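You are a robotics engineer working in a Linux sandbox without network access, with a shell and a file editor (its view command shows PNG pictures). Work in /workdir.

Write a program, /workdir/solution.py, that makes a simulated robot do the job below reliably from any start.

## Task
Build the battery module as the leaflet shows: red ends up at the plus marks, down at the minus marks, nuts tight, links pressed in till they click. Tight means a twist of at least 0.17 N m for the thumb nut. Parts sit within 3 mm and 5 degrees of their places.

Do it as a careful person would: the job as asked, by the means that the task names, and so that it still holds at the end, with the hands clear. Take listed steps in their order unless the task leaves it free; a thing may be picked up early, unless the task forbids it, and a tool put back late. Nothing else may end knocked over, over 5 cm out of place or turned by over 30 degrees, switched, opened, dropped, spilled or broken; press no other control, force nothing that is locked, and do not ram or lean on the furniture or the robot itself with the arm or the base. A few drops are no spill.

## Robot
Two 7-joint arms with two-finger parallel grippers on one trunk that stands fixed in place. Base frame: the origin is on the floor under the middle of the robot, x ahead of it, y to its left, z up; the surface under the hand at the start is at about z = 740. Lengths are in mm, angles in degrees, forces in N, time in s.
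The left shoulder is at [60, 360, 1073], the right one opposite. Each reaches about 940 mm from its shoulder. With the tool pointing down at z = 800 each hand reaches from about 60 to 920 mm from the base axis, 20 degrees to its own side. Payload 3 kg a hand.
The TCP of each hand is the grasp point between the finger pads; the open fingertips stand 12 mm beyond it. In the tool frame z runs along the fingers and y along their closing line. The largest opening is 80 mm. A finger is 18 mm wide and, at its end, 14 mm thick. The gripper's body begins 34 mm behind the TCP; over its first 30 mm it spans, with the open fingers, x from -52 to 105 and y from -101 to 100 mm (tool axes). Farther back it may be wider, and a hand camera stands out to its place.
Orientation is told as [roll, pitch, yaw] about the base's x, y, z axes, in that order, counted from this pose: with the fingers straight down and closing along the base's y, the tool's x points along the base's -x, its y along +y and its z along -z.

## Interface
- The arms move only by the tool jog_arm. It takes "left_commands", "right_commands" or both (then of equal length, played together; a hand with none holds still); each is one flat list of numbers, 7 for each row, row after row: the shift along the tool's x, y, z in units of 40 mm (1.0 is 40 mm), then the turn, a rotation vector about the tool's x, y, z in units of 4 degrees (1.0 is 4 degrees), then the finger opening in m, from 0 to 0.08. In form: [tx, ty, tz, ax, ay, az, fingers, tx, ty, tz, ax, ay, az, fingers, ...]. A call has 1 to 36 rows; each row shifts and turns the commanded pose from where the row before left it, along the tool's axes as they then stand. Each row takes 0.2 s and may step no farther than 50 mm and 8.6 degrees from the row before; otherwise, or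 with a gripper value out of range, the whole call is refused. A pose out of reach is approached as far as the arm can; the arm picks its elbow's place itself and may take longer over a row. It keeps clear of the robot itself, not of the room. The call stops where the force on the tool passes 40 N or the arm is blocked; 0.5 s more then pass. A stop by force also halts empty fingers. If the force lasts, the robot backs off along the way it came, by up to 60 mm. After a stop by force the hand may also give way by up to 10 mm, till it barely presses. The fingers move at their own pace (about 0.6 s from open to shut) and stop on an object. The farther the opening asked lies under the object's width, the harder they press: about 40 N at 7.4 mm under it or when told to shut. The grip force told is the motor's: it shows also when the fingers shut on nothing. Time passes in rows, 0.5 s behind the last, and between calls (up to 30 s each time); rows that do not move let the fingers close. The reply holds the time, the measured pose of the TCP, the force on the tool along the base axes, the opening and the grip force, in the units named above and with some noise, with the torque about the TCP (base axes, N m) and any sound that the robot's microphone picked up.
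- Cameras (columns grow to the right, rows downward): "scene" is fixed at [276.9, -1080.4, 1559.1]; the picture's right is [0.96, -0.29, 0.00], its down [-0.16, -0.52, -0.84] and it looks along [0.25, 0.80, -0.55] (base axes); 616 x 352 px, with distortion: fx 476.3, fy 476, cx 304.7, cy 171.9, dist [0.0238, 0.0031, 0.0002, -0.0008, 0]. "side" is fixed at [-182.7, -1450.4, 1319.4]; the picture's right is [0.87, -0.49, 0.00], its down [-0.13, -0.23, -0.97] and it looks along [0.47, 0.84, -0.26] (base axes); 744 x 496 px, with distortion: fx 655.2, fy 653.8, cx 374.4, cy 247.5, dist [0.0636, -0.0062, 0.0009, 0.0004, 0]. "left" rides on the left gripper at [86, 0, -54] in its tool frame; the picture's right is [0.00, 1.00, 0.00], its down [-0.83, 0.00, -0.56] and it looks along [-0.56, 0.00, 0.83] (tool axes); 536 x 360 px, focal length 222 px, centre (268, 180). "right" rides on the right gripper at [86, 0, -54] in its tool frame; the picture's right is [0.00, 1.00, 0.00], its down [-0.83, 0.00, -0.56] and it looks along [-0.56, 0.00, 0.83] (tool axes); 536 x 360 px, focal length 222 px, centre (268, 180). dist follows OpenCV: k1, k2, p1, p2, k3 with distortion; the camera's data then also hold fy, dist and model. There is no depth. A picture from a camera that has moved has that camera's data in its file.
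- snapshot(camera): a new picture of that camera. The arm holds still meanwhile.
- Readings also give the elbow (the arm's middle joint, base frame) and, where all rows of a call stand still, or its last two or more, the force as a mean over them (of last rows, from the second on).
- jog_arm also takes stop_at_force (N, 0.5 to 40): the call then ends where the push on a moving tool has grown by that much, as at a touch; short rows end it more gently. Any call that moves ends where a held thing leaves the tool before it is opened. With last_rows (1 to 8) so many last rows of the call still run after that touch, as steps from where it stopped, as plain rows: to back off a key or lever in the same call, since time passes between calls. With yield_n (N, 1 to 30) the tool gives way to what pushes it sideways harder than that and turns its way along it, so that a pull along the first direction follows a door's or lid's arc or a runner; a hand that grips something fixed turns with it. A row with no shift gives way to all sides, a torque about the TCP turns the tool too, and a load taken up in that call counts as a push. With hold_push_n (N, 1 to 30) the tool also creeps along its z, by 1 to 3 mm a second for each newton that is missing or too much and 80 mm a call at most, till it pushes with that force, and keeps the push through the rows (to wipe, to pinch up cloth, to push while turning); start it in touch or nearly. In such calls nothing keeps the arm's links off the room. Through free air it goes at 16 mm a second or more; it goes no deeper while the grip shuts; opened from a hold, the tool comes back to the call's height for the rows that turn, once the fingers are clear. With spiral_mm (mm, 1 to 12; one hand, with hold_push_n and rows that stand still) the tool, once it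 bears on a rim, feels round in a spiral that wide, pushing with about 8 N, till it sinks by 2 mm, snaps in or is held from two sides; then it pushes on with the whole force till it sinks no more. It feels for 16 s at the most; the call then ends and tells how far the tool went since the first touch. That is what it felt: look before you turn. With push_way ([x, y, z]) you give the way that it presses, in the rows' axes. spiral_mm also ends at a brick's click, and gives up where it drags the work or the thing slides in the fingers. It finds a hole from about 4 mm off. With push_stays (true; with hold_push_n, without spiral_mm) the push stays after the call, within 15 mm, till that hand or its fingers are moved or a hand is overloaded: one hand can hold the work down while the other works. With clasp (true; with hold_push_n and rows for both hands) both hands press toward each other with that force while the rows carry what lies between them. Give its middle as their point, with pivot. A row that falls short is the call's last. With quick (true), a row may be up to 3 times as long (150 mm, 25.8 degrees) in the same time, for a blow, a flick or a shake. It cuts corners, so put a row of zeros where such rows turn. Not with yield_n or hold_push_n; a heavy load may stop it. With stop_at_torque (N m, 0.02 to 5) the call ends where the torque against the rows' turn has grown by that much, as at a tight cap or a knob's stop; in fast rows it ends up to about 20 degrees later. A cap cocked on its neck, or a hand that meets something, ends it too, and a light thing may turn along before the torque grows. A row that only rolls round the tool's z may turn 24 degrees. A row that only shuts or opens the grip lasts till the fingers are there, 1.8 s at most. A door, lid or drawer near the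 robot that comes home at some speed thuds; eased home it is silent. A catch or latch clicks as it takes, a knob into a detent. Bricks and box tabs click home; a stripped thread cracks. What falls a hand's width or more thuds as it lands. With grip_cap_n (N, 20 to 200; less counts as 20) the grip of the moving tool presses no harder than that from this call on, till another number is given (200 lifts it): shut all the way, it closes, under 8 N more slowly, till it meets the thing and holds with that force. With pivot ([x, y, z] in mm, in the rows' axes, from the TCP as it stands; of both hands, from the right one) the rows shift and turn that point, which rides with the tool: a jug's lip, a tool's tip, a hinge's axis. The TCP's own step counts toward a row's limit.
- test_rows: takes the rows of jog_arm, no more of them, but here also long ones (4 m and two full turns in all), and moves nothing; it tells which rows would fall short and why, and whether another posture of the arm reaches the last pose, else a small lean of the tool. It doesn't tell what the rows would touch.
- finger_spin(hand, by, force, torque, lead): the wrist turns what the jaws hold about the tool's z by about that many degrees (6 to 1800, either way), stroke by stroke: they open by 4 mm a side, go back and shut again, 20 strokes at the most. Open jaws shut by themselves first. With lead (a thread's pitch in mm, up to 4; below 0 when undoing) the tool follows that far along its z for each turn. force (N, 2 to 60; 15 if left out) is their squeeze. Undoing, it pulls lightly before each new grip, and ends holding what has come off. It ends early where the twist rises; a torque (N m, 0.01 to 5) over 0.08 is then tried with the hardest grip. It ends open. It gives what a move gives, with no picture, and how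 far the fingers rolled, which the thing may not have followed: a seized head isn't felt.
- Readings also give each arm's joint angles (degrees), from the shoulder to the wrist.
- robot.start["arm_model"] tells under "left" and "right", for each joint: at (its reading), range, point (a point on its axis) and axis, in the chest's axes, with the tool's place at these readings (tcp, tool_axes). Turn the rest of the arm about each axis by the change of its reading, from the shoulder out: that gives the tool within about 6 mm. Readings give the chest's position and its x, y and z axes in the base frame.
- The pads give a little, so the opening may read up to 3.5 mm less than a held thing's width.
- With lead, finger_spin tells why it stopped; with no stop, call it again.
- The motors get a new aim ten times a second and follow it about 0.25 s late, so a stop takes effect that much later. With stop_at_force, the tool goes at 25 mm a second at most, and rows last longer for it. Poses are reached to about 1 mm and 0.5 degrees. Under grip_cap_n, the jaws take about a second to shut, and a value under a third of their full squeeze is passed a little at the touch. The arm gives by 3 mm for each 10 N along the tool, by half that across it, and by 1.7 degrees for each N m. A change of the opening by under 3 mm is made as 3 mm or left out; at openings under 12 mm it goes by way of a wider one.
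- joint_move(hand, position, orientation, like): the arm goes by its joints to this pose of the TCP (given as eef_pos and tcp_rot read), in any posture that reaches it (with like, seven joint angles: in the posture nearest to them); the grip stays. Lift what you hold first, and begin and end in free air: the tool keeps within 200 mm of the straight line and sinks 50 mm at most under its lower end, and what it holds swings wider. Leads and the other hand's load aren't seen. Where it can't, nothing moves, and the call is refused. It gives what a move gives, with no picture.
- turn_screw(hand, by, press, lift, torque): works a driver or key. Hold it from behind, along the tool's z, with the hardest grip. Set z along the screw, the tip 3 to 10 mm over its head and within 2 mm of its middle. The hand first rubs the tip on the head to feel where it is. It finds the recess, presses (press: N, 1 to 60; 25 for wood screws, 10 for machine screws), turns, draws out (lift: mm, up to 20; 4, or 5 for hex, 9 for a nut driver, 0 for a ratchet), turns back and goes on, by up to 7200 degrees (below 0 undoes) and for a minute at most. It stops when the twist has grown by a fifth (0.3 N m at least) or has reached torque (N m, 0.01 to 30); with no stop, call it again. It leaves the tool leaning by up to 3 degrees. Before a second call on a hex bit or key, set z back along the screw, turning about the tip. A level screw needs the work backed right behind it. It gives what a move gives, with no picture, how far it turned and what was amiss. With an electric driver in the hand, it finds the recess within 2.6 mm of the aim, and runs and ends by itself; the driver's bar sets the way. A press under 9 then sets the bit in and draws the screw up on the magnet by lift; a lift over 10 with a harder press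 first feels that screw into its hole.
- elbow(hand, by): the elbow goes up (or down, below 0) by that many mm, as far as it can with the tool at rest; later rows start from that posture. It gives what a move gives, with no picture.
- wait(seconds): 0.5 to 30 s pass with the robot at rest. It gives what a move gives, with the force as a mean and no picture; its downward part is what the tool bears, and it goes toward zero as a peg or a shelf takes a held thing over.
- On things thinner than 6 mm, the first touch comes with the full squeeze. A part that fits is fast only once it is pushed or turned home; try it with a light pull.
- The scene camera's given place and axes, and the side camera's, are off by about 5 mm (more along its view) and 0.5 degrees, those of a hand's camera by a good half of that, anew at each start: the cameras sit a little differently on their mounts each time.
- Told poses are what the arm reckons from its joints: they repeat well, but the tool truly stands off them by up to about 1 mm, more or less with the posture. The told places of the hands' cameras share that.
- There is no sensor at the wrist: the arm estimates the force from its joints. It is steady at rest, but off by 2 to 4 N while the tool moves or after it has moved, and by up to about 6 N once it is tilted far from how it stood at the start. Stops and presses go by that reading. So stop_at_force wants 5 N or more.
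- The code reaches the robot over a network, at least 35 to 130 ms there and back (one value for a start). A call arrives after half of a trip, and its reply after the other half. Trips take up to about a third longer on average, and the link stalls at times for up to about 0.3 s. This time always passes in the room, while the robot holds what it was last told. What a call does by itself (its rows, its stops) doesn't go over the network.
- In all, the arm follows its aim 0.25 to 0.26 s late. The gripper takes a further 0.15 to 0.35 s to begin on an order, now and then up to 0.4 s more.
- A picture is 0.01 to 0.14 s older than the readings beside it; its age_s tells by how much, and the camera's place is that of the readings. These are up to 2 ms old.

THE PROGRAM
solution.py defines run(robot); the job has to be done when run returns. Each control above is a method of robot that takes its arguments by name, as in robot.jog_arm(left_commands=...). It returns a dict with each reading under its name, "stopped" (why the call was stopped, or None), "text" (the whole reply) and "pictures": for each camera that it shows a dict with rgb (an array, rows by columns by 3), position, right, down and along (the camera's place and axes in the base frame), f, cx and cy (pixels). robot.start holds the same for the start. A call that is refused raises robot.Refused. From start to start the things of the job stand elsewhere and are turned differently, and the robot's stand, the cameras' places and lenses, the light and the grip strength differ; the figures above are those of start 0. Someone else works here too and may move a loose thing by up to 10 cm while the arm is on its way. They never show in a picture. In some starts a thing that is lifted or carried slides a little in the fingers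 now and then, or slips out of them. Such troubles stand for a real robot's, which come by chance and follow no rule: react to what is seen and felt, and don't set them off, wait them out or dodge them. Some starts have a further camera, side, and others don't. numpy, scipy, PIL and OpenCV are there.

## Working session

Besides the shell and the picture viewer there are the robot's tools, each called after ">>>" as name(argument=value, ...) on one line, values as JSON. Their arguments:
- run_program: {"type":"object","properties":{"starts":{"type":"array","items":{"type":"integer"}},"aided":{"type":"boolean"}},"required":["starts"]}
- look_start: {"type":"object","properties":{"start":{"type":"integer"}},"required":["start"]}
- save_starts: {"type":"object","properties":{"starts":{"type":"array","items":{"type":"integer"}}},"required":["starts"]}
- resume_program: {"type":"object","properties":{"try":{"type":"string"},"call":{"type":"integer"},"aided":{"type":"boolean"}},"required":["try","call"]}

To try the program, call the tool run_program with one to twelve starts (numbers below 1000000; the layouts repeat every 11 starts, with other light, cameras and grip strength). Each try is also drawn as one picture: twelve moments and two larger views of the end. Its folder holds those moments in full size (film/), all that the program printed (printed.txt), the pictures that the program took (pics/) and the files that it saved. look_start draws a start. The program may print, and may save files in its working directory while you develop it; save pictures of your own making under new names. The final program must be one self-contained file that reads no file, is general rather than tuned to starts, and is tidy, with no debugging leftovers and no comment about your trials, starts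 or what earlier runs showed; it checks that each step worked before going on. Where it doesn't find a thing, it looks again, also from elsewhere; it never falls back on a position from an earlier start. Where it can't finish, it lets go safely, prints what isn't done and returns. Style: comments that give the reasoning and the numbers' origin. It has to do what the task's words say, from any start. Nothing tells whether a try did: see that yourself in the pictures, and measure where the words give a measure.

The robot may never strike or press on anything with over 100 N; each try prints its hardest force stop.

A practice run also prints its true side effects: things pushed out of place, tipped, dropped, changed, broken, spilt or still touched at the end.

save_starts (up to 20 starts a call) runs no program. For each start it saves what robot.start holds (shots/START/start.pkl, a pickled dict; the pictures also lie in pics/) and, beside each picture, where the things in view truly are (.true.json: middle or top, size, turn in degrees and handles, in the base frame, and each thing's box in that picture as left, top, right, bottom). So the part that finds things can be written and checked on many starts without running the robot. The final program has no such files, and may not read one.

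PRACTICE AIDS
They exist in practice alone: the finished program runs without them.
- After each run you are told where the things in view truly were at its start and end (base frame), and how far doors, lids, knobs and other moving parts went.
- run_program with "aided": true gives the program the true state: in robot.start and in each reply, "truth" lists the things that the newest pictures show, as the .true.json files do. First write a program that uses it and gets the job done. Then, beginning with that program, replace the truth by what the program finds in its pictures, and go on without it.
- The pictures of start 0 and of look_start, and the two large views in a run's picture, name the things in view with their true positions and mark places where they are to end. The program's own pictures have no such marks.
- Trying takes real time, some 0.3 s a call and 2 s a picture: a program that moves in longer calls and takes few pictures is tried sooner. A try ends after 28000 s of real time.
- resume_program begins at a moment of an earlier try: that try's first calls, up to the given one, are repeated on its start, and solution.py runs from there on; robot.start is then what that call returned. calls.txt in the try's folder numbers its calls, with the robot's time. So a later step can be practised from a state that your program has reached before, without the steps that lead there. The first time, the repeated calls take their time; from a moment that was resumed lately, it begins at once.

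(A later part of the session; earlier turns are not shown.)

```bash
cd /workdir; cat src/d_arm.py src/e_plan.py
```

```text
# ---------------------------------------------------------------- the arms

class Arm:
    """One arm, driven by absolute poses. The rows of jog_arm are relative to the
    commanded pose, which the robot does not tell, so it is tracked here as `aim`."""

    def __init__(self, robot, side):
        self.robot, self.side = robot, side
        self.sign = 1 if side == "left" else -1
        self.shoulder = np.array([60.0, 360.0 * self.sign, 1073.0])
        self.mount = np.zeros(6)  # how the camera sits off its told place
        self.bias = np.zeros(3)  # from the tool's place as a picture tells it to its true place
        self.lead = np.zeros(3)  # from the tool's reading to its place as a picture tells it
        self.table_colour = None
        self.part, self.grasp = None, None  # what it holds, and the tool's pose in that thing's frame
        self.read(robot.start)
        self.aim, self.opening = self.tool, 80.0
        self.home = pose([400, 430 * self.sign, 1050], DOWN)  # clear of the work and of the other arm

    def read(self, reply):
        self.reply = reply
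        axes = Rotation.from_euler("xyz", reply[self.side + "_tcp_rot"], degrees=True).as_matrix()
        self.told = pose(reply[self.side + "_eef_pos"], axes @ DOWN)
        self.width = reply[self.side + "_gripper_width"]

    @property
    def tool(self):
        return pose(self.told[:3, 3] + self.lead + self.bias, self.told[:3, :3])

    @property
    def load(self):
        """The pose of what it holds."""
        return self.tool @ np.linalg.inv(self.grasp)

    def correct(self, bias, views):
        """Take over the calibration: the views are of the arm at rest."""
        before = self.tool
        self.bias, self.lead = bias, np.median([view.lead for view in views], 0)
        self.aim = self.tool @ np.linalg.inv(before) @ self.aim

    def look(self, things=()):
        view = View(self.robot.snapshot(camera=self.side)["pictures"][self.side], self)
        view.cover(things)
        return view

    def wrist_angles(self, tool):
        """The tool's lean (a rotation vector) and its yaw. The yaw is counted round the
        middle of the last joint's range, so a plain blend of two never crosses its stop."""
        lean = swing(-EZ, tool[..., :3, 2])
        across = np.einsum("...ij,...j->...i", turn(-lean), tool[..., :3, 1])
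        yaw = np.degrees(np.arctan2(-across[..., 0], across[..., 1]))
        middle = self.middle_yaw(tool)
        return lean, middle + (yaw - middle + 180) % 360 - 180

    def middle_yaw(self, tool):
        out = tool[..., :3, 3] - 207 * tool[..., :3, 2] - self.shoulder
        return np.degrees(np.arctan2(out[..., 1], out[..., 0])) - 45 * self.sign

    def strain(self, tools):
        """How awkward each tool pose is; infinite out of reach. By the arm's model the wrist
        lies 207 mm behind the TCP and 88 mm off its axis, at most 719 mm from the shoulder,
        and the last joint turns 166 degrees each way."""
        out = tools[..., :3, 3] - 207 * tools[..., :3, 2] - self.shoulder
        along = np.sum(out * tools[..., :3, 2], -1)
        stretch = np.hypot(along, np.sqrt(np.maximum(np.sum(out ** 2, -1) - along ** 2, 0)) - 88)
        lean, yaw = self.wrist_angles(tools)
        twist = abs(yaw - self.middle_yaw(tools))
        crossing = -self.sign * (out[..., 1] + self.shoulder[1])  # the wrist, into the other arm's half
        cost = (0.1 * np.linalg.norm(lean, axis=-1) + 0.15 * np.maximum(stretch - 660, 0)
                + 0.15 * np.maximum(twist - 110, 0) + 0.03 * np.maximum(crossing, 0))
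        return np.where((stretch < 708) & (stretch > 280) & (twist < 155) & (crossing < 200), cost, np.inf)

    def between(self, start, end, step, twist):
        """Poses from start (left out) to end, at most step mm and twist degrees apart."""
        (lean0, yaw0), (lean1, yaw1) = self.wrist_angles(start), self.wrist_angles(end)
        sweep = np.hypot(yaw1 - yaw0, np.linalg.norm(lean1 - lean0))
        shift = end[:3, 3] - start[:3, 3]
        count = int(max(1, np.ceil(np.linalg.norm(shift) / step), np.ceil(sweep / twist)))
        while True:
            part = np.linspace(0, 1, count + 1)[:, None]
            axes = turn(lean0 + part * (lean1 - lean0)) @ turn((yaw0 + part * (yaw1 - yaw0)) * EZ) @ DOWN
            if np.linalg.norm(rotvec(axes[1:] @ axes[:-1].transpose(0, 2, 1)), axis=1).max() <= twist:
                return list(pose(start[:3, 3] + part * shift, axes)[1:])
            count += 1

    def rows(self, poses):
        out = []
        for before, after in zip([self.aim] + poses, poses):
            change = np.linalg.inv(before) @ after
            out += [*change[:3, 3] / 40, *rotvec(change[:3, :3]) / 4, self.opening / 1000]
        return {self.side + "_commands": [float(value) for value in out]}

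    def go(self, *way, opening=None, step=45, rest=0, **options):
        """Move through the poses; returns why the robot stopped, or None."""
        if opening is not None:
            self.opening = float(np.clip(opening, 0, 80))
        poses = []
        for start, end in zip((self.aim,) + way, way):
            # The arm trails its aim by a row, so a still row keeps it from cutting a corner.
            poses += [start] * bool(poses) + self.between(start, end, step, 8)
        poses += (poses[-1:] or [self.aim]) * rest
        for done in range(0, len(poses), 36):
            batch = poses[done:done + 36]
            self.read(self.robot.jog_arm(**self.rows(batch), **options))
            self.aim = batch[-1]
            if self.reply["stopped"]:
                break
        free = not self.reply["stopped"] and "hold_push_n" not in options
        if free and np.linalg.norm(self.tool[:3, 3] - self.aim[:3, 3]) > 2.5:  # stretched far, it is slow
            LOGGO(self, self.tool[:3, 3] - self.aim[:3, 3], {})  #DEV
            self.read(self.robot.jog_arm(**self.rows([self.aim] * 5)))
        miss = np.r_[self.tool[:3, 3] - self.aim[:3, 3], rotvec(self.tool[:3, :3] @ self.aim[:3, :3].T)]
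        LOGGO(self, miss, options)  #DEV
        if not free or np.linalg.norm(miss[:3]) > 2.5:
            self.aim = self.tool
        else:
            # Half of the miss is taken as an error of the tracked aim, half as joint friction.
            self.aim = nudged(self.aim, miss / 2)
        if self.part and self.width < 5:
            name, self.part = self.part.shape.name, None
            raise Trouble(f"the {name} slipped out of the fingers")
        return self.reply["stopped"]

    def reach(self, *way, **options):
        """Move through free air, and make sure of having arrived."""
        stopped = self.go(*way, **options)
        if stopped or np.linalg.norm(self.tool[:3, 3] - way[-1][:3, 3]) > 4 or np.linalg.norm(
                rotvec(self.tool[:3, :3] @ way[-1][:3, :3].T)) > 3:
            raise Trouble(f"the {self.side} arm did not get through: {stopped or 'out of reach'}")

    def push(self, force, **options):
        """Press straight down with a force, till the load sinks no more."""
        way = [float(value) for value in -self.tool[2, :3]]
        self.go(rest=4, hold_push_n=force, push_way=way, **options)

    def reaches(self, way):
        poses = []
        for start, end in zip([self.aim] + way, way):
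            poses += self.between(start, end, 1000, 45)
        try:
            text = self.robot.test_rows(**self.rows(poses))["text"]
        except self.robot.Refused:
            return False
        log('   test_rows', text[:300]) if "every row is in reach" not in text else 0  #DEV
        return "every row is in reach" in text

# ---------------------------------------------------------------- planning

def face(across, along, spacing):
    """Points on a face that the pads press on."""
    return np.array([[x, 0, z] for x in np.arange(-across, across + 0.1, spacing) for z in np.arange(*along, spacing)])


# The ways to take each part: a pose in the part whose y is the closing line, the width,
# and, in that pose, the best places of the TCP (x, z) and the face that is pressed.
# A link is taken by its handle's sides, by its ends or, lying, between handle and peg.
GRIPS = {
    CELL: [(pose(axes=turn(90 * EZ)), 21, [(0, z) for z in (-29, -10, 10, 29)], face(0, (-35, 35), 1))],
    NUT: [(pose(axes=turn(90 * EZ)), 24.3, [(0, 8)], face(0, (-2.5, 8.3), 0.8))],
    FRAME: [(pose(), 36, [(x, 0) for x in (0, -30, 30, -60, 60)], face(80, (-6, 7), 3))],
    LINK: [(pose(), 13.2, [(0, 4)], face(18, (-2, 10), 3)),
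           (pose(axes=turn(90 * EZ)), 39.4, [(0, 4)], face(6, (-2, 10.5), 2.4)),
           *((pose([x, 0, -0.5], turn(way * EX)), 22, [(0, 0)], face(3, (-3, 4), 2))
             for x in both(13) for way in both(90))],
}
# The least room that each of hand_boxes needs; the wrist's shape is known only roughly.
MARGINS = np.array([1.5] * 6 + [4] * 5 + [8] * 2)
RELEASE = 9  # the fingers open by this much to let go
FINGERTIPS = np.array([[x, 0, 12] for x in both(9)])
SIDE_VIEW = np.array([[x, 0, z] for xs, _, zs in hand_boxes(0) for x in xs for z in zs])


def twins(shape, frame, step=15):
    """The poses in which a part looks the same; a round one gets its x level first."""
    if shape in (CELL, NUT) and abs(frame[2, 2]) < 0.99:
        level = np.cross(EZ, frame[:3, 2]) / np.linalg.norm(np.cross(EZ, frame[:3, 2]))
        frame = pose(frame[:3, 3], np.transpose([level, np.cross(frame[:3, 2], level), frame[:3, 2]]))
    spins = np.arange(0, 360, step if shape in (CELL, NUT) else 180)
    return frame @ pose(axes=turn(spins[:, None] * EZ))


def room(tool, opening, cloud, load=None):
    """How far the hand, with the corners of its load, stays clear of the points and the table,
    beyond its margins. More than 30 mm is not told apart."""
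    boxes, margins = hand_boxes(opening), MARGINS
    if load is not None:
        boxes, margins = np.r_[boxes, [np.c_[load.min(0), load.max(0)]]], np.r_[margins, 1.5]
    lowest = tool[2, 3] + (boxes * tool[2, :3, None]).min(2).sum(1)
    local = (cloud[cloud[:, 2] > lowest.min() - 30] - tool[:3, 3]) @ tool[:3, :3]
    local = local[np.all(abs(local[:, :2]) < 140, 1), None]
    gaps = np.linalg.norm(np.maximum(np.maximum(boxes[..., 0] - local, local - boxes[..., 1]), 0), axis=2)
    return min((gaps - margins).min(initial=30), 6 * (lowest.min() - TABLE - 1))


def shaft_room(tool, opening, cloud):
    """The room on the way straight down to a tool pose."""
    least = np.inf
    for height in (0, 12, 30, 60, 100):
        least = min(least, room(raised(tool, height), opening, cloud))
        if least < 0:
            break
    return least


def grasps(shape, start, end, lean):
    """The grasps (tool poses in the part's frame) that keep the hand 2 mm off the table at
    both poses of the part, each with its width and cost. The TCP backs away from its best
    place as far as that needs, while enough of the face stays between the pads."""
    for grip, width, places, points in GRIPS[shape]:
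        closing = grip[:3, 1]
        if abs(start[2, :3] @ closing) > 0.45 or abs(end[2, :3] @ closing) > 0.07:
            continue
        floors = [(frame[2, :3], frame[2, 3] - TABLE - 2, SIDE_VIEW) for frame in (start, end)]
        if shape is LINK and abs(closing[2]) < 0.5:  # the fingertips stay on the handle, above the wider plate
            floors.insert(0, (EZ, 2.2, FINGERTIPS))
        for offset, z in places:
            tools = grip @ pose([offset, 0, z], tool_axes(0, np.arange(-180, 180, 3.0)))
            for up, height, corners in floors:
                lack = np.maximum(-height - (carry(tools, corners) @ up).min(1), 0)
                tools[:, :3, 3] += lack[:, None] * (up - (up @ closing) * closing)
            local = carry(np.linalg.inv(tools) @ grip, points)
            bite = np.sum((abs(local[..., 0]) < 8) & (abs(local[..., 2] - 3) < 7.5), 1)
            heights = tools[:, :3, 3] @ (start[2, :3] + end[2, :3])
            costs = 0.8 * np.maximum(12 - bite, 0) + 0.1 * abs(offset) - 0.1 * heights * (shape is CELL)
            leans = [angle(tools[:, :3, 2], -frame[2, :3]) for frame in (start, end)]
            for k in np.flatnonzero((bite >= 4) & (leans[0] < 76) & (leans[1] < lean)):
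                yield tools[k], width, costs[k]


def crowding(space):
    return 1.5 * max(6 - space, 0) if space > 0 else np.inf


class Targets:
    """Poses for a part that differ in place and yaw only, each with a cost.
    There the tool may lean by `lean` at most."""

    def __init__(self, poses, costs, lean=76):
        self.poses, self.costs, self.lean = poses, costs, lean

    def rough_costs(self, arm, grasp):
        return self.costs + arm.strain(self.poses @ grasp)

    def best(self, arm, grasp, width, cloud):
        """The cheapest pose at which this grasp has room to open, after its cost."""
        costs, best = self.rough_costs(arm, grasp), (np.inf, None)
        for k in np.argsort(costs):
            if costs[k] < best[0]:
                space = shaft_room(self.poses[k] @ grasp, width + RELEASE, cloud)
                best = min(best, (costs[k] + crowding(space), self.poses[k]), key=first)
        return best


class Move:
    """One arm takes a part with the tool at `pick` and brings it to the pose `target`."""

    def __init__(self, arm, pick, grasp, width):
        self.arm, self.pick, self.grasp, self.width = arm, pick, grasp, width
        self.opening = self.target = None

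    def way(self):
        place = self.target @ self.grasp
        return [raised(self.pick, 60), self.pick, raised(self.pick, 90), raised(place, 50), place]


def rough_moves(arms, part, targets):
    """All moves within the arms' reach, each after the least that it can cost."""
    kinds = {}
    for start in twins(part.shape, part.pose):
        kind = tuple(start[2, :3].round(1) + 0.0)  # twins with the same side up share their grasps
        if kind not in kinds:
            kinds[kind] = [(grasp, width, cost, [targets.rough_costs(arm, grasp).min() for arm in arms])
                           for grasp, width, cost in grasps(part.shape, start, targets.poses[0], targets.lean)]
        for k, arm in enumerate(arms) if kinds[kind] else ():
            picks = start @ np.array([grasp for grasp, *_ in kinds[kind]])
            turning = np.linalg.norm(rotvec(picks[:, :3, :3] @ arm.aim[:3, :3].T), axis=1)
            idle = np.linalg.norm(arm.aim[:3, 3] - arm.home[:3, 3]) < 20
            for pick, strain, (grasp, width, cost, ends) in zip(picks, arm.strain(picks) + 0.015 * turning, kinds[kind]):
                if np.isfinite(strain + ends[k]):
                    yield cost + strain + 2 * idle + ends[k], Move(arm, pick, grasp, width)


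def best_move(arms, part, targets, cloud, possible):
    """The cheapest move that has room at both ends and passes the test `possible`.
    Room is costly to work out, so that is done only while a move may yet be the best."""
    queue, ready, ends = sorted(rough_moves(arms, part, targets), key=first, reverse=True), [], {}
    around = np.vstack([cloud, part.cloud()])
    while queue or ready:
        if ready and (not queue or ready[-1][0] <= queue[-1][0]):
            move = ready.pop()[1]
            if possible(move):
                return move
            for others in (queue, ready):  # its near neighbours would fail alike
                others[:] = [pair for pair in others if pair[1].arm is not move.arm
                             or np.linalg.norm(rotvec(pair[1].pick[:3, :3] @ move.pick[:3, :3].T)) > 16]
            continue
        cost, move = queue.pop()
        space, move.opening = max((shaft_room(move.pick, move.width + gap, around), move.width + gap) for gap in (16, 10))
        if space > 0:
            key = move.arm, move.grasp.tobytes()
            if key not in ends:
                ends[key] = targets.best(move.arm, move.grasp, move.width, cloud)
            end_cost, move.target = ends[key]
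            if move.target is not None:
                cost += crowding(space) + end_cost - targets.rough_costs(move.arm, move.grasp).min()
                ready = sorted(ready + [(cost, move)], key=first, reverse=True)
    return None


def route(arm, end, opening, cloud):
    """The lowest free way to a tool pose: straight up, across, straight down. Where the
    leaflet is in the way of that, the hand draws back toward the robot to turn."""
    load = carry(np.linalg.inv(arm.grasp), arm.part.shape.corners) if arm.part else None
    for limit in (np.inf, 620, 500):
        for height in np.arange(TABLE + 60, 1060, 20):
            way = list(raised(np.array([arm.aim, end]), np.maximum(height - np.r_[arm.aim[2, 3], end[2, 3]], 0)))
            way[1:1] = [nudged(p, [min(limit - p[0, 3], 0), 0, 0, 0, 0, 0]) for p in way if limit < np.inf]
            poses = [p for a, b in zip(way, way[1:]) for p in arm.between(a, b, 20, 10)]
            if all(room(p, opening, cloud, load) > 14 for p in way[:1] + poses[::-1]):
                way = [arm.aim] + way + [end]
                return [b for a, b in zip(way, way[1:]) if not np.allclose(a, b)] or [end]
    raise Trouble("no free way for the hand")
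```

```bash
cd /workdir; cat src/f_job.py; cat src/z_dev.py
```

```text
# ---------------------------------------------------------------- the job

# Where each hand camera looks from (x, y to its own side, z, yaw, pitch), well above the
# cells and short of the leaflet. The second set looks behind what hid a part from the first.
LOOKOUTS = [[(540, 330, 1000, 0, 10), (760, 330, 980, 0, 10), (660, 90, 980, 0, 10)],
            [(420, 150, 980, 0, 0), (640, 150, 930, -70, 0), (700, 260, 930, 60, 0), (620, 470, 980, 0, 10)]]
# How far the tool may lean while it seats a part. A nut is spun about the tool's axis.
SEATING_LEAN = {CELL: 31, FRAME: 22, NUT: 2, LINK: 22}
TWIST = 0.26  # N m asked of the wrist: half as much again as the 0.17 that counts as tight


class Goal:
    """A part's seat in the holder. Coming down, it first meets something `entry` mm higher."""

    def __init__(self, name, shape, frame, entry):
        self.name, self.shape, self.pose, self.entry = name, shape, frame, entry

    def height(self, frame):
        return frame[2, 3] - self.pose[2, 3]

    def guides(self, frame):
        """Whether a part with this pose has entered its seat, if not all the way."""
        level = raised(frame, -self.height(frame))
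        return apart(self.shape, level, self.pose) < 5 and -4 < self.height(frame) < self.entry - 3


class Job:
    def __init__(self, robot):
        self.robot = robot
        self.arms = [Arm(robot, side) for side in ("left", "right")]
        self.holder, self.goals = None, []
        self.scenery, self.built, self.loose = [], [], []  # leaflet and racks; parts in place; the others

    def things(self, but=None):
        return [t for t in [self.holder] + self.scenery + self.built + self.loose if t and t is not but]

    def cloud(self, but=None):
        return np.vstack([np.zeros((0, 3))] + [thing.cloud() for thing in self.things(but)])

    def park(self, but=None):
        for arm in self.arms:
            if arm is not but and np.linalg.norm(arm.aim[:3, 3] - arm.home[:3, 3]) > 20:
                arm.reach(*route(arm, arm.home, arm.width, self.cloud()))

    def travel(self, arm, end, opening=None):
        """Bring a hand to a pose through free air; the other one leaves the work first."""
        self.park(but=arm)
        way = route(arm, end, max(arm.width, opening or 0), self.cloud())
        if len(way) > 1 and opening is not None:  # the fingers open only once they are up
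            arm.reach(way.pop(0))
        arm.reach(*way, opening=opening, rest=1)

    # ---- looking

    def pictures(self, lookouts):
        views = []
        for arm in sorted(self.arms, key=lambda a: a.aim[2, 3]):
            for x, y, z, yaw, pitch in lookouts:
                self.travel(arm, pose([x, y * arm.sign, z], tool_axes(yaw * arm.sign, pitch)), 80)
                views.append(arm.look())
        return views

    def learn_holder(self):
        """Find the holder and the leaflet, and calibrate both hands. Returns the pictures."""
        views = [View(self.robot.start["pictures"][arm.side], arm) for arm in self.arms]
        for lookouts in LOOKOUTS:
            views += self.pictures(lookouts)
            for arm in self.arms:
                arm.mount = mount_from_pads([view for view in views if view.arm is arm][:2])
            for view in views:
                view.cover([])
            found = find(holder_shape(), views) + find(LEAFLET, views)
            if len(found) == 2 and plus_marks(views, found[0]).sum() == 3:
                break
        else:
            raise Trouble("the holder with its marks and the leaflet are not found")
        holder = self.holder = found[0]
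        self.scenery = found[1:]
        plus = plus_marks(views, holder)
        holder.shape = holder_shape(np.where(plus, "red", "white"))
        seen = []
        for arm in self.arms[::-1]:
            close = []
            for yaw in (0, 75, -75):
                place = [*holder.place[:2] + [-25, 45 * arm.sign], TABLE + 145]
                self.travel(arm, pose(place, tool_axes(yaw * arm.sign)), 80)
                close.append(arm.look())
            own = [view for view in views if view.arm is arm]
            for view in own:
                view.cover([])
            seen.append((arm, close, calibrate(arm, own + close, holder)))
        middle = np.mean([frame for _, _, frame in seen], 0)
        holder.pose = pose([*middle[:2, 3], TABLE], Rotation.from_matrix(middle[:3, :3]).as_matrix())
        for arm, close, frame in seen:
            arm.correct(holder.place - frame[:3, 3], close)
            log('calib', arm.side, arm.mount, arm.bias, arm.lead, holder.place)  #DEV
        self.list_goals(plus)
        return views + [close[0] for _, close, _ in seen]

    def list_goals(self, plus):
        """The leaflet's steps, in order. Heights are of each part's middle over the table."""
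        def goal(name, shape, x, z, entry, axes=UPRIGHT):
            return Goal(name, shape, self.holder.pose @ pose([x, 0, z], axes), entry)

        self.goals = [goal(f"cell {6 - k}", CELL, SLOTS[k], 49, 17, UPRIGHT if plus[k] else INVERTED)
                      for k in sorted(range(6), key=lambda k: (not plus[k], -k))]
        self.goals.append(goal("top frame", FRAME, 0, 83.2, 32))
        self.goals += [goal(f"{side} thumb nut", NUT, x, 98.8, 17) for side, x in zip(("right", "left"), STUDS)]
        self.goals += [goal(f"link {k}-{k + 1}", LINK, x, 96.2, 6) for k, x in ((1, 52), (3, 0), (5, -52))]

    def search(self, views):
        """Find all that is not built in yet; returns whether every part is accounted for."""
        self.scenery = [thing for thing in self.scenery if thing.shape is LEAFLET]
        self.loose = []
        for view in views:
            view.cover(self.things())
        for shape in (FRAME, RACK, CELL, LINK, NUT):
            if shape is RACK:
                self.scenery += find(RACK, views, 2)
            else:
                self.loose += find(shape, views, PARTS[shape] - sum(part.shape is shape for part in self.built))
        LOGSURVEY(self, views)  #DEV
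        return len(self.loose + self.built) == sum(PARTS.values())

    def survey(self, views=()):
        views = list(views)
        for lookouts in LOOKOUTS[bool(views):]:
            if views and self.search(views):
                return
            views += self.pictures(lookouts)
        self.search(views)

    def look_closely(self, arm, part):
        """Renew a part's pose from a picture; someone may have moved it meanwhile."""
        view = arm.look(self.things(part))
        quality, frame = renewed(part.shape, view, part.pose)
        LOGLOOK('close', view, part, quality, frame)  #DEV
        if quality < 0.55:
            raise Trouble(f"the {part.shape.name} is not where it was")
        part.pose = frame

    def look_at_load(self, arm):
        """Renew the grasp from a picture. The pads leave the part free to slide in their
        plane and to turn about their closing line, but no more."""
        view, part = arm.look(self.things()), arm.part
        expected = view.tool @ np.linalg.inv(arm.grasp)
        share, frame = refine(part.shape, [view], expected, [2, 0.2, 2, 0.3, 3, 0.3], (10, 6, 3, 2, 2), view.tool)
        LOGLOAD(view, part, share, expected, frame)  #DEV
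        if share > 0.4 and np.abs(carry(frame - expected, part.shape.corners)).max() > 2.5:
            arm.grasp = np.linalg.inv(frame) @ view.tool

    # ---- planning

    def spots(self, part, goal, axes, height):
        """Targets on free table before the holder. Near is good, and so is a place from
        which an arm can go on to the goal."""
        grid = np.array([[x, y, TABLE + height] for x in range(380, 700, 40) for y in range(-400, 401, 40)], float)
        free = cKDTree(self.cloud(part)[:, :2]).query(grid[:, :2])[0] - part.shape.lever
        onward = np.min([arm.strain(pose(grid, DOWN)) + arm.strain(pose(goal.pose[:3, 3], DOWN)).clip(max=30)
                         for arm in self.arms], 0)
        costs = (onward + 0.2 * np.maximum(60 - free, 0)
                 + 0.01 * sum(np.linalg.norm(grid - place, axis=1) for place in (part.place, goal.pose[:3, 3])))
        best = np.argsort(np.where(free > 15, costs, 1000 - free))[:16]
        yaws = turn(np.arange(0, 360, 30)[:, None] * EZ) @ axes
        return Targets(pose(grid[best, None], yaws).reshape(-1, 4, 4), np.repeat(costs[best], len(yaws)))

    def stages(self, part, goal):
        """Where a part may be brought, the most helpful first, each after its rank: the seat,
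        then the table, by how far the part would still have to be turned over."""
        shape = part.shape
        up = goal.pose[:3, 2] if goal.shape is shape else EZ
        if goal.shape is shape and angle(part.pose[:3, 2], up) < 8:
            seats = twins(shape, goal.pose)
            yield -1, Targets(seats, np.zeros(len(seats)), SEATING_LEAN[shape])
        rests = {round(angle(axes[:, 2], up) / 90): (axes, height) for axes, height, _ in shape.rests}
        for rank, (axes, height) in sorted(rests.items(), key=first):
            for spin in (0, 180) if rank == 1 else (0,):
                yield rank, self.spots(part, goal, axes @ turn(spin * EZ), height)

    def plan(self, part, goal, arms):
        """The next move for a part, and whether it ends in the seat. A stop on the table must
        open the way to a better stage; failing that, any stop nearer by will do."""
        cloud = self.cloud(part)

        def in_reach(move):
            self.park(but=move.arm)
            return move.arm.reaches(move.way())

        def leads_on(move, rank):
            there = Thing(part.shape, move.target)
            self.loose.remove(part)
            better = list(itertools.takewhile(lambda stage: stage[0] < rank, self.stages(there, goal)))
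            self.loose.append(part)
            return not better or any(best_move(self.arms, there, targets, cloud, bool) for _, targets in better)

        fallback = None
        for rank, targets in self.stages(part, goal):
            for _ in range(8):
                move = best_move(arms, part, targets, cloud, in_reach)
                if not move:
                    break
                if rank < 0 or leads_on(move, rank):
                    return move, rank < 0
                fallback = fallback or move
                targets.costs[[apart(LINK, move.target, other) < 45 and angle(move.target[:3, 0], other[:3, 0]) < 40
                               for other in targets.poses]] = np.inf
        if not fallback:
            raise Trouble(f"no room to take the {part.shape.name}")
        return fallback, False

    def choose(self, goal):
        """The part to move next: one that has strayed onto the holder, else the goal's kind
        of part that needs the least turning over and is nearest."""
        for part in self.loose:
            if np.all(abs(carry(np.linalg.inv(self.holder.pose), part.cloud())[:, :2]) < [111, 18], 1).any():
                return part
        parts = [part for part in self.loose if part.shape is goal.shape]
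        if not parts:
            raise Trouble(f"no loose {goal.shape.name} is found")
        return min(parts, key=lambda part: 1000 * round(angle(part.pose[:3, 2], goal.pose[:3, 2]) / 90)
                   + np.linalg.norm(part.place - goal.pose[:3, 3]))

    # ---- moving parts

    def approach(self, part, goal):
        """Plan a move, look at the part from just above the grasp, and plan it again."""
        move, to_seat = self.plan(part, goal, self.arms)
        for _ in range(4):
            seen_from = move
            self.travel(move.arm, raised(move.pick, 45), move.opening)
            self.look_closely(move.arm, part)
            try:
                move, to_seat = self.plan(part, goal, [move.arm])
            except Trouble:
                move, to_seat = self.plan(part, goal, self.arms)
            LOGMOVE(move, part, to_seat)  #DEV
            change = np.linalg.inv(seen_from.pick) @ move.pick
            if move.arm is seen_from.arm and np.linalg.norm(change[:3, 3]) < 12 and np.linalg.norm(rotvec(change[:3, :3])) < 20:
                return move, to_seat
        raise Trouble(f"the {part.shape.name} looks different from every side")

    def take(self, part, move):
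        arm = move.arm
        arm.reach(raised(move.pick, 45), opening=move.opening)
        arm.reach(raised(move.pick, 20), stop_at_force=10)
        arm.reach(move.pick, stop_at_force=10, step=5)
        arm.go(opening=0, rest=2)
        if abs(arm.width - move.width) > 4.5:
            arm.go(opening=max(move.opening, arm.width + RELEASE), rest=3)
            raise Trouble(f"the fingers missed the {part.shape.name}")
        # Closing has drawn the part to the middle between the pads, and square with them.
        grasp = move.grasp @ np.linalg.inv(move.pick) @ arm.tool
        closing = move.grasp[:3, 1]
        arm.part, arm.grasp = part, pose(grasp[:3, 3] - ((grasp - move.grasp)[:3, 3] @ closing) * closing,
                                         turn(swing(grasp[:3, 1], closing)) @ grasp[:3, :3])
        self.loose.remove(part)

    def let_go(self, arm, frame):
        """Open the fingers a little and rise, leaving the part at this pose."""
        part, arm.part = arm.part, None
        part.pose = frame
        self.loose.append(part)
        arm.go(opening=arm.width + RELEASE, rest=3)
        arm.reach(raised(arm.aim, 20), step=10)
        arm.reach(raised(arm.aim, 25), rest=1)
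        return part

    def set_down(self, arm, target):
        self.travel(arm, raised(target @ arm.grasp, 40))
        self.look_at_load(arm)
        tool = target @ arm.grasp
        arm.reach(raised(tool, 8))
        arm.go(raised(tool, -1), stop_at_force=6, step=2)
        self.let_go(arm, target)

    def fit_in(self, arm, goal, seat):
        """Lower the held part into its seat, feeling for the way in if it meets a rim."""
        self.travel(arm, raised(seat @ arm.grasp, goal.entry + 14))
        self.look_at_load(arm)
        tool = seat @ arm.grasp
        for height in (10, 6, 3):  # each step takes out half of what friction left over
            arm.reach(raised(tool, goal.entry + height), rest=1)
        arm.go(raised(tool, -3), stop_at_force=8, step=3)
        LOGFIT('fit_in', arm, goal, tool)  #DEV
        if goal.height(arm.load) > {NUT: 9, LINK: 4}.get(goal.shape, 2):
            arm.push(10, spiral_mm=4)
            LOGFIT('spiral', arm, goal, tool)  #DEV
        if goal.height(arm.load) > goal.entry - 3:
            raise Trouble("the way in is not found")

    def tighten(self, arm, goal):
        """Spin the nut down its thread (1 mm pitch, some 6 turns) till the wrist feels the twist."""
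        part, arm.part = arm.part, None
        part.pose = goal.pose
        self.loose.append(part)
        for _ in range(8):
            reply = self.robot.finger_spin(hand=arm.side, by=720, force=15, torque=TWIST, lead=1.0)
            arm.read(reply)
            arm.aim, arm.opening = arm.tool, arm.width
            log('  spun', arm.tool[:3, 3], arm.wrist_angles(arm.tool)[1])  #DEV
            if reply["stopped"]:
                break
            # The tool sinks faster than the nut; it must not come to rub on the frame.
            lowest = goal.pose[2, 3] + 9
            arm.reach(pose([*goal.pose[:2, 3], max(arm.aim[2, 3], lowest)], tool_axes(arm.wrist_angles(arm.aim)[1])))
        TIGHT(self, arm, goal)  #DEV
        arm.reach(raised(arm.aim, 40))
        return part

    def press(self, arm, goal):
        PRESS(self, arm, goal)  #DEV
        return self.let_go(arm, goal.pose)

    def check(self, arm, part, goal):
        view = arm.look(self.things(part))
        share, frame = refine(part.shape, [view], goal.pose, 5 * ANYHOW / 3)
        LOGLOOK('check', view, Thing(part.shape, goal.pose), share, frame)  #DEV
        self.loose.remove(part)
        self.built.append(part)

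    def fill(self, goal):
        for _ in range(8):
            MARK()  #DEV
            part = self.choose(goal)
            move, to_seat = self.approach(part, goal)
            self.take(part, move)
            arm = move.arm
            if not to_seat:
                self.set_down(arm, move.target)
                continue
            self.fit_in(arm, goal, move.target)
            MARK()  #DEV
            if goal.shape is NUT:
                self.tighten(arm, goal)
            elif goal.shape is LINK:
                self.press(arm, goal)
            else:
                self.let_go(arm, goal.pose)
            return self.check(arm, part, goal)
        raise Trouble("no part can be brought there")

    def recover(self):
        """Put down what a hand still holds, and look at everything anew."""
        for arm in self.arms:
            if arm.part:
                arm.reach(raised(arm.aim, 30))
                arm.part.pose = arm.load
                options = [targets.best(arm, arm.grasp, arm.width, self.cloud())
                           for rank, targets in self.stages(arm.part, self.goals[0]) if rank >= 0]
                self.set_down(arm, next(target for _, target in options if target is not None))
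        self.survey()

    def work(self):
        while self.goals:
            for attempt in range(4):
                try:
                    if attempt:
                        self.recover()
                    self.fill(self.goals[0])
                    break
                except Trouble as trouble:
                    print(f"{self.goals[0].name}: {trouble}"[:120])
                    log('TROUBLE', trouble)  #DEV
            else:
                return
            self.goals.pop(0)


def run(robot):
    job = Job(robot)
    job.survey(job.learn_holder())
    job.work()
    job.park()


# ======== DEV
import pickle, time, traceback
np.set_printoptions(precision=2, suppress=True, linewidth=200)
_LOG = open('log.txt', 'w'); _N = [0]; _JOB = [None]; _CLOCK = [0]
def log(*a): print('%6.1f' % _CLOCK[0], *a, file=_LOG, flush=True)
def DBG(*a): log('     cand', *a)
def _ypr(T):
    return '%s tilt %.1f yaw %.1f' % (T[:3, 3].round(1), angle(T[:3, 2], EZ), np.degrees(np.arctan2(T[1, 0], T[0, 0])))
def LOGGO(arm, miss, options):
    r = arm.reply; _CLOCK[0] = r['clock']
    heard = [l for l in r['text'].split('\n') if 'heard' in l]
    if np.linalg.norm(miss[:3]) > 2.5 and not r['stopped'] and not options: log('    MISS', short(r), r[arm.side + '_joint angles'])
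    log('    go', arm.side[0], arm.tool[:3, 3].round(1), np.round(r[arm.side + '_tcp_rot']), 'miss', miss.round(1), 'w %.1f' % arm.width, 'F', np.round(r[arm.side + '_ft_force']), options or '', (r['stopped'] or '')[:70], heard or '')
def _draw(v, things, name, sc=2, cols=((0, 255, 0), (255, 0, 255))):
    im = cv2.resize(np.ascontiguousarray(v.rgb[:, :, ::-1]).astype(np.uint8), None, fx=sc, fy=sc, interpolation=cv2.INTER_CUBIC)
    for t, col in things:
        eye = np.linalg.inv(t.pose) @ v.camera
        for p in t.shape.prisms:
            q = v.project(carry(t.pose, p.corners))
            if q[:, 2].min() < 10 or p.facing * (eye[2, 3] - p.z[0]) < 0: continue
            h = cv2.convexHull(((q[:, :2] + .5) * sc - .5).astype(np.float32))
            cv2.polylines(im, [np.round(h * 16).astype(np.int32)], True, cols[col], 1, cv2.LINE_AA, 4)
    _N[0] += 1
    cv2.imwrite('v%03d_%s.jpg' % (_N[0], name), cv2.rotate(im, cv2.ROTATE_180), [1, 90])
    return _N[0]
def _keep(n, view, **more):
    a = view.arm
    pickle.dump(dict(pic=view.picture, side=a.side, mount=a.mount, bias=a.bias, width=view.opening, table=a.table_colour,
                     things=[(t.shape.name, t.pose) for t in _JOB[0].things()], **more), open('d%03d.pkl' % n, 'wb'))
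def LOGSURVEY(job, views):
    for t in job.things(): log('  found', t.shape.name, _ypr(t.pose))
    for v in views: _keep(_draw(v, [(t, 0) for t in job.things()], 'survey', 1), v, kind='survey')
def LOGLOOK(tag, view, part, quality, frame):
    n = _draw(view, [(part, 1), (Thing(part.shape, frame), 0)], tag)
    _keep(n, view, kind=tag, shape=part.shape.name, before=part.pose, after=frame)
    log('  %s#%d' % (tag, n), part.shape.name, 'q %.2f' % quality, _ypr(frame), 'moved', (frame - part.pose)[:3, 3].round(1))
def LOGLOAD(view, part, share, expected, frame):
    n = _draw(view, [(Thing(part.shape, expected), 1), (Thing(part.shape, frame), 0)], 'load')
    _keep(n, view, kind='load', shape=part.shape.name, before=expected, after=frame)
    R = view.tool[:3, :3]
    log('  load#%d' % n, part.shape.name, 'share %.2f' % share, 'shift(tool)', (R.T @ (frame - expected)[:3, 3]).round(2), 'turn', (R.T @ rotvec(frame[:3, :3] @ expected[:3, :3].T)).round(2))
def LOGFIT(tag, arm, goal, tool): log(' ', tag, goal.name, 'left %.1f' % goal.height(arm.load), (arm.tool - tool)[:2, 3], short(arm.reply)[:200] if tag == 'spiral' else '')
def TIGHT(job, arm, goal): pass
def PRESS(job, arm, goal): pass
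def LOGMOVE(move, part, seat):
    a = move.arm; place = move.target @ move.grasp
    f = lambda T: '%s lean %.0f yaw %.0f' % (T[:3, 3].round(1), angle(T[:3, 2], -EZ), a.wrist_angles(T)[1])
    log('  move', a.side, part.shape.name, 'pick', f(move.pick), 'open', move.opening, '->', 'SEAT' if seat else 'table', f(place))
_View_init = View.__init__
def _vi(self, picture, arm): self.picture = picture; _View_init(self, picture, arm)
View.__init__ = _vi
_Job_init = Job.__init__
def _ji(self, robot): _JOB[0] = self; _Job_init(self, robot)
Job.__init__ = _ji
def _state(job):
    f = lambda L: [(t.shape.name, t.pose) for t in L]
    return dict(arms=[(a.mount, a.bias, a.lead, a.table_colour, a.aim, a.opening, a.grasp) for a in job.arms], holder=job.holder and job.holder.pose,
                scenery=f(job.scenery), built=f(job.built), loose=f(job.loose), held=[a.part and a.part.shape.name for a in job.arms], goals=len(job.goals))
def _restore(job, st):
    SH = {s.name: s for s in (CELL, FRAME, NUT, LINK, RACK, LEAFLET)}
    f = lambda L: [Thing(SH[n], p) for n, p in L]
    for a, v, h in zip(job.arms, st['arms'], st.get('held', [None, None])):
        a.mount, a.bias, a.lead, a.table_colour, a.aim, a.opening, a.grasp = v
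        if h: a.part = Thing(SH[h], a.tool @ np.linalg.inv(a.grasp))
    plus = np.array([0, 1, 0, 1, 0, 1], bool)
    job.holder = Thing(holder_shape(np.where(plus, 'red', 'white')), st['holder'])
    job.scenery, job.built, job.loose = f(st['scenery']), f(st['built']), f(st['loose'])
    job.list_goals(plus); job.goals = job.goals[len(job.built):]
_STATES = {}; _CALLS = [0]
def MARK():
    _STATES[_CALLS[0]] = _state(_JOB[0]); pickle.dump(_STATES, open('states.pkl', 'wb')); log('MARK call', _CALLS[0])
class _Proxy:
    def __init__(self, r): self._r = r; self.start = r.start; self.Refused = r.Refused
    def __getattr__(self, name):
        def call(**k):
            _CALLS[0] += 1
            if _CALLS[0] > LIMIT: raise SystemExit
            r = getattr(self._r, name)(**k)
            if name not in ('jog_arm', 'snapshot', 'test_rows') or 'hold_push_n' in k or 'fell short' in r['text'] or 'short by' in r['text'] and name == 'jog_arm':
                _CLOCK[0] = r.get('clock', _CLOCK[0]); log('    TEXT', name, short(r))
            return r
        return call
def short(r): return ' | '.join(l for l in r['text'].split('\n') if not l.startswith(('left_', 'right_', 'chest', 'clock')))
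LIMIT = 900
RESUME = None
_run = run
def run(robot):
    t = time.time(); robot = _Proxy(robot)
    try:
        if RESUME:
            import base64
            _CALLS[0] = RESUME[0]
            job = Job(robot); _restore(job, pickle.loads(base64.b64decode(RESUME[1])))
            resumed(job)
        else: _run(robot)
    except SystemExit: log('EXIT')
    except Exception: log(traceback.format_exc()); print(traceback.format_exc()[-400:])
    MARK()
    log('wall %.0f cpu %.0f' % (time.time() - t, time.process_time()))
def resumed(job): job.work()
```

```bash
cd /workdir; cat w/res.py w/x1.py w/dry.py w/m.py; ls runs | tail -20; ls runs/010_start9 | head -30
```

```text
# res.py run call [tail.py]  -> builds solution.py for resume
import sys,pickle,base64,os,subprocess
run,call=sys.argv[1],int(sys.argv[2])
d=f'/workdir/runs/{run}/'
if os.path.exists(d+'states.pkl'):
    S=pickle.load(open(d+'states.pkl','rb')); st=S[call]
else: st=pickle.load(open(d+'state.pkl','rb'))
t=f'\nRESUME=({call},{base64.b64encode(pickle.dumps(st))!r})\nLIMIT={call}+700\n'+(open(sys.argv[3]).read() if len(sys.argv)>3 else '')
open('/workdir/w/tail.py','w').write(t)
subprocess.run(['/workdir/w/build.sh','dev','/workdir/w/tail.py'])
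def resumed(job):
    arm=job.arms[1]; robot=job.robot
    def show(tag,r):
        arm.read(r); log(tag,arm.tool[:3,3],r['right_tcp_rot'],r['right_gripper_width'],r['right_ft_force'],r['right_moment'],r['right_joint angles'])
    def snap(): _draw(arm.look(),[],'x')
    snap()
    show('spin',robot.finger_spin(hand='right',by=360,force=15,torque=0.22,lead=1.0)); snap()
    show('spin',robot.finger_spin(hand='right',by=720,force=15,torque=0.22,lead=1.0)); snap()
    for i in range(3):
        r=robot.finger_spin(hand='right',by=1800,force=15,torque=0.22,lead=1.0); show('spin',r); snap()
        if 'twist' in short(r): break
    arm.aim=arm.tool; arm.opening=arm.width
    arm.go(raised(arm.aim,25),rest=1); snap()
    job.travel(arm,pose(job.holder.place+[-40,-98,140],tool_axes(0,-25)),80); snap()
import sys,time,pickle
sys.path.insert(0,'/workdir/w'); from rec import truth
exec(''.join(open('/workdir/src/'+f).read() for f in ('a_head.py','b_shapes.py','c_vision.py','d_arm.py','e_plan.py','f_job.py')))
np.set_printoptions(precision=1,suppress=True,linewidth=170)
log=print if len(sys.argv)<3 else lambda *a:0
class R:
    Refused=ValueError
    start={k:v for h,s in(('left',1),('right',-1)) for k,v in {h+'_eef_pos':[400,430*s,1050],h+'_tcp_rot':[0,0,0],h+'_gripper_width':80}.items()}
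    def test_rows(s,**k): return {'text':'every row is in reach'}
SH={s.name:s for s in (CELL,FRAME,NUT,LINK,RACK,LEAFLET,holder_shape())}
def load(s):
    job=Job(R())
    T=[Thing(SH[n],p) for n,p in pickle.load(open(f'/workdir/w/things{s}.pkl','rb'))]
    job.holder=T[0]; job.scenery=[t for t in T if t.shape in(LEAFLET,RACK)]; job.loose=[t for t in T if t.shape in PARTS]
    for t in job.loose:
        if t.shape is NUT: t.pose=pose([*t.place[:2],748.3])
        if t.shape is LINK:
            x=min([x for x in truth(s) if 'link' in x['name']],key=lambda x:np.linalg.norm(x['centre']-t.place))
            if abs(x['tilt']-angle(t.pose[:3,2],EZ))>20: t.pose=pose([*x['centre'][:2],747.6],turn(x['yaw']*EZ)@turn(93*EX))
    job.park=lambda but=None:0
    job.list_goals(np.array([0,1,0,1,0,1],bool))
    return job
def dry(job,verbose=True):
    for goal in job.goals:
        for _ in range(4):
            part=job.choose(goal); t=time.time()
            try: move,seat=job.plan(part,goal,job.arms)
            except Trouble as e: print('   !!',goal.name,e,part.place); break
            t1=time.time()-t
            a=move.arm; place=move.target@move.grasp
            for o in job.arms:
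                if o is not a: o.aim=o.home
            try:
                w1=route(a,raised(move.pick,45),move.opening,job.cloud()); a.aim=move.pick; a.part,a.grasp=part,move.grasp
                w2=route(a,raised(place,40),move.width,job.cloud(part))
            except Trouble as e: print('   !! route'); w1=w2=[place]
            a.aim=raised(place,45); a.part=None
            f=lambda T:'%s l%.0f%s y%.0f'%(T[:3,3].round(),angle(T[:3,2],-EZ),'v' if T[2,0]<-0.01 else '^' if T[2,0]>0.01 else '',a.wrist_angles(T)[1])
            if verbose: print(f'{goal.name[-10:]:10s}',a.side[0],f(move.pick),'o%.0f'%(move.opening-move.width),'->','SEAT' if seat else 'tab',f(place),'z%.0f/%d'%(max(p[2,3] for p in w2),len(w2)),'%.1f+%.1fs'%(t1,time.time()-t-t1))
            part.pose=move.target
            if seat: job.loose.remove(part); job.built.append(part); break
if __name__=='__main__':
  for s in map(int,sys.argv[1:]):
    print('== start',s); dry(load(s))
import sys,glob; sys.path.insert(0,'/workdir/w')
from show import *
# m.py run cols crop(x0,y0,x1,y1 or -) scale n1 n2 ...
run,cols,crop,sc=sys.argv[1:5]; ims=[];lab=[]
for n in sys.argv[5:]:
    r=run
    if ':' in n: r,n=n.split(':')
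    f=glob.glob(f'/workdir/runs/{r}/v{int(n):03d}_*.jpg')[0]; im=cv2.imread(f)
    if im.shape[1]<600: im=cv2.resize(im,None,fx=2,fy=2)
    if crop!='-': x0,y0,x1,y1=map(int,crop.split(',')); im=im[y0:y1,x0:x1]
    ims.append(im); lab.append(f.split('/')[-1][:-4])
montage(ims,int(cols),sc=float(sc),labels=lab)
004_start1
005_start1
006_start12
007_start12
008_start0
008_start1
008_start2
008_start3
009_start10
009_start2
009_start4
009_start5
009_start6
009_start7
009_start8
009_start9
010_start0
010_start4
010_start9
011_start9
calls.txt
d001.pkl
d002.pkl
d003.pkl
d004.pkl
d005.pkl
d006.pkl
d007.pkl
d008.pkl
d009.pkl
d010.pkl
d011.pkl
d012.pkl
d013.pkl
d014.pkl
d015.pkl
d016.pkl
d017.pkl
d018.pkl
d019.pkl
d020.pkl
d021.pkl
d022.pkl
d023.pkl
d024.pkl
d025.pkl
d026.pkl
d027.pkl
d028.pkl
d029.pkl
```

View /workdir/start0/pics/000_scene.png

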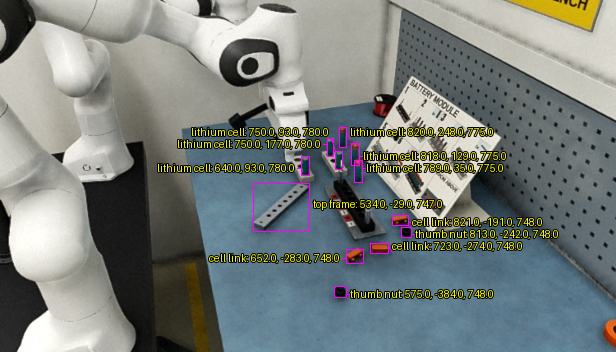

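```bash
cd /workdir; cat runs/011_start9/log.txt | cut -c1-400; tail -12 runs/011_start9/calls.txt | cut -c1-200; ls runs/011_start9; tail -30 runs/010_start9/log.txt | cut -c1-260; cat runs/011_start9/printed.txt
```

```text
 286.9     TEXT finger_spin fingers rolled: 360.0 | strokes: 3
 286.9 spin [669.74 -97.1  848.87] [0.4, 0.0, -90.4] 38.4 [0.2, 0.2, 0.5] [-0.15, 0.08, 0.11] [32.8, 36.6, -10.5, 100.8, 8.9, 43.1, 108.2]
 337.6     TEXT finger_spin fingers rolled: 720.0 | strokes: 5
 337.6 spin [669.94 -96.5  845.77] [0.5, -0.4, -91.0] 37.8 [-0.8, -0.2, 0.0] [-0.01, -0.05, 0.12] [35.6, 37.3, -13.4, 100.6, 11.0, 43.2, 107.8]
 399.2     TEXT finger_spin fingers rolled: 910.0 | strokes: 6
 399.2 spin [670.04 -96.6  842.37] [-0.2, -0.1, -101.6] 37.8 [-1.0, -1.1, 0.1] [-0.06, -0.09, 0.05] [37.6, 38.2, -15.9, 99.9, 14.1, 44.0, 116.2]
 425.4     TEXT finger_spin fingers rolled: 150.0 | strokes: 3 | stopped: the twist at the wrist rose to the torque asked for
 425.4 spin [670.24 -97.4  842.17] [0.0, 0.2, -40.1] 37.8 [-2.2, 0.0, -0.2] [-0.09, -0.14, -0.06] [27.2, 37.0, -4.4, 100.4, 4.1, 42.9, 60.7]
 426.4     go r [669.8 -97.6 867.3] [  0.   0. -40.] miss [-0.4 -0.2  0.1 -0.1 -0.1 -0. ] w 37.8 F [-1.  0.  0.]   
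 428.6     go r [629.8 -96.6 880.2] [  0. -25.   0.] miss [-0.2  0.2  0.2  0.2  0.   0.4] w 79.8 F [ 1. -3.  0.]   
 428.6 MARK call 207
 428.6 wall 244 cpu 1
196 286.9 s finger_spin
197 286.9 s snapshot
198 337.6 s finger_spin
199 337.7 s snapshot
200 399.2 s finger_spin
201 399.2 s snapshot
202 425.4 s finger_spin
203 425.4 s snapshot
204 426.4 s jog_arm
205 426.5 s snapshot
206 428.6 s jog_arm
207 428.6 s snapshot
calls.txt
film
film.png
log.txt
pics
printed.txt
solution.py
states.pkl
v001_x.jpg
v002_x.jpg
v003_x.jpg
v004_x.jpg
v005_x.jpg
v006_x.jpg
v007_x.jpg
left_finger_force: 0.0
left_jo
 248.3     go r [669.4   0.6 839.1] [-0. -1. 90.] miss [-0.3  0.5  0.1  0.   0.   0. ] w 44.8 F [ 0. -1.  0.]   
 249.4     go r [669.5   0.7 859.5] [-0. -1. 90.] miss [-0.1  0.4  0.5 -0.  -0.   0. ] w 44.8 F [-0. -0. -0.]   
 250.3     go r [669.3   1.4 884.3] [-0. -1. 90.] miss [-0.2  0.9  0.  -0.  -0.   0. ] w 44.8 F [-1. -0. -0.]   
 250.3   check#36 top frame q 0.43 [669.9   0.1 822.9] tilt 0.2 yaw 90.3 moved [ 0.8 -0.5  2.9]
 252.8     go r [ 758.7 -334.7  860.4] [-0.  0. 93.] miss [ 1.5  0.9  0.4  0.2 -0.1  0.4] w 44.8 F [-1.  1. -0.]   
 254.0     go r [ 758.3 -335.4  799.1] [ 0.  0. 93.] miss [ 1.1  0.2  0.1 -0.2  0.2  0.4] w 40.9 F [0. 1. 0.]   
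 254.0   close#37 thumb nut q 0.77 [ 757.1 -336.5  748. ] tilt 0.3 yaw -102.1 moved [-0.2 -0.9 -0. ]
 254.0   move right thumb nut pick [ 757.1 -336.5  754. ] lean 0 yaw 93 open 40.4 -> right thumb nut [669.2 -97.6 840.8] lean 1 yaw 90
 255.1     go r [ 757.7 -336.6  799.2] [ 0.  0. 93.] miss [ 0.6 -0.1  0.1 -0.2  0.1  0.1] w 40.9 F [0. 1. 0.]   
 256.4     go r [ 757.1 -336.6  779.6] [ 0.  0. 93.] miss [ 0.  -0.1  0.5 -0.2  0.1  0.2] w 40.9 F [-0.  0. -0.] {'stop_at_force': 10}  
 258.1     go r [ 757.3 -336.6  754. ] [ 0. -0. 93.] miss [ 0.2 -0.1 -0.1 -0.  -0.  -0.2] w 40.9 F [1. 0. 2.] {'stop_at_force': 10}  
 259.5     go r [ 757.3 -336.6  754. ] [ 0. -0. 93.] miss [ 0.1 -0.  -0.  -0.  -0.  -0.1] w 24.1 F [1. 0. 2.]   
 262.6     go r [668.8 -97.8 875.4] [-1. -1. 90.] miss [-0.4 -0.1  0.6  0.3 -0.2  0.1] w 24.1 F [ 1. -2.  1.]   
 262.6   load#38 thumb nut share 0.46 shift(tool) [-0.64 -0.02  0.3 ] turn [ 0.02 -0.4  -0.  ]
 263.7     go r [668.9 -98.4 871.4] [-1.  0. 90.] miss [-0.2 -0.1  0.3 -0.3 -0.   0.1] w 24.1 F [ 1. -0. -0.]   
 264.6     go r [668.8 -98.2 867.4] [-1.  0. 90.] miss [-0.3  0.1  0.3 -0.2 -0.   0.1] w 24.1 F [ 1. -1.  1.]   
 265.6     go r [669.  -98.2 863.9] [-1. -0. 90.] miss [-0.1  0.1 -0.2  0.5 -0.   0.1] w 24.1 F [ 1. -1.  0.]   
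 267.6     go r [670.  -97.6 850.4] [-1. -0. 90.] miss [ 0.9  0.7 12.3  0.4 -0.1  0.1] w 24.1 F [ 1. -1.  0.] {'stop_at_force': 8} stopped in row 7 (right hand): the force on the tool changed by as much as was asked; the commanded pose now lies on the row's li
 267.6   fit_in right thumb nut left 9.3 [0.87 0.69] clock: 267.6
left_eef_pos: [400.6, 428.8, 1050.0]
left_tcp_rot: [-0.2, 0.0, 0.2]
left_ft_force: [0.7, -2.3, 0.9]
left_moment: [0.02, 0.07, 0.08]
left_gripper_width: 80.1
left_finger_force: 0.2
left_jo
 267.6 EXIT
 267.6 wall 377 cpu 40
```

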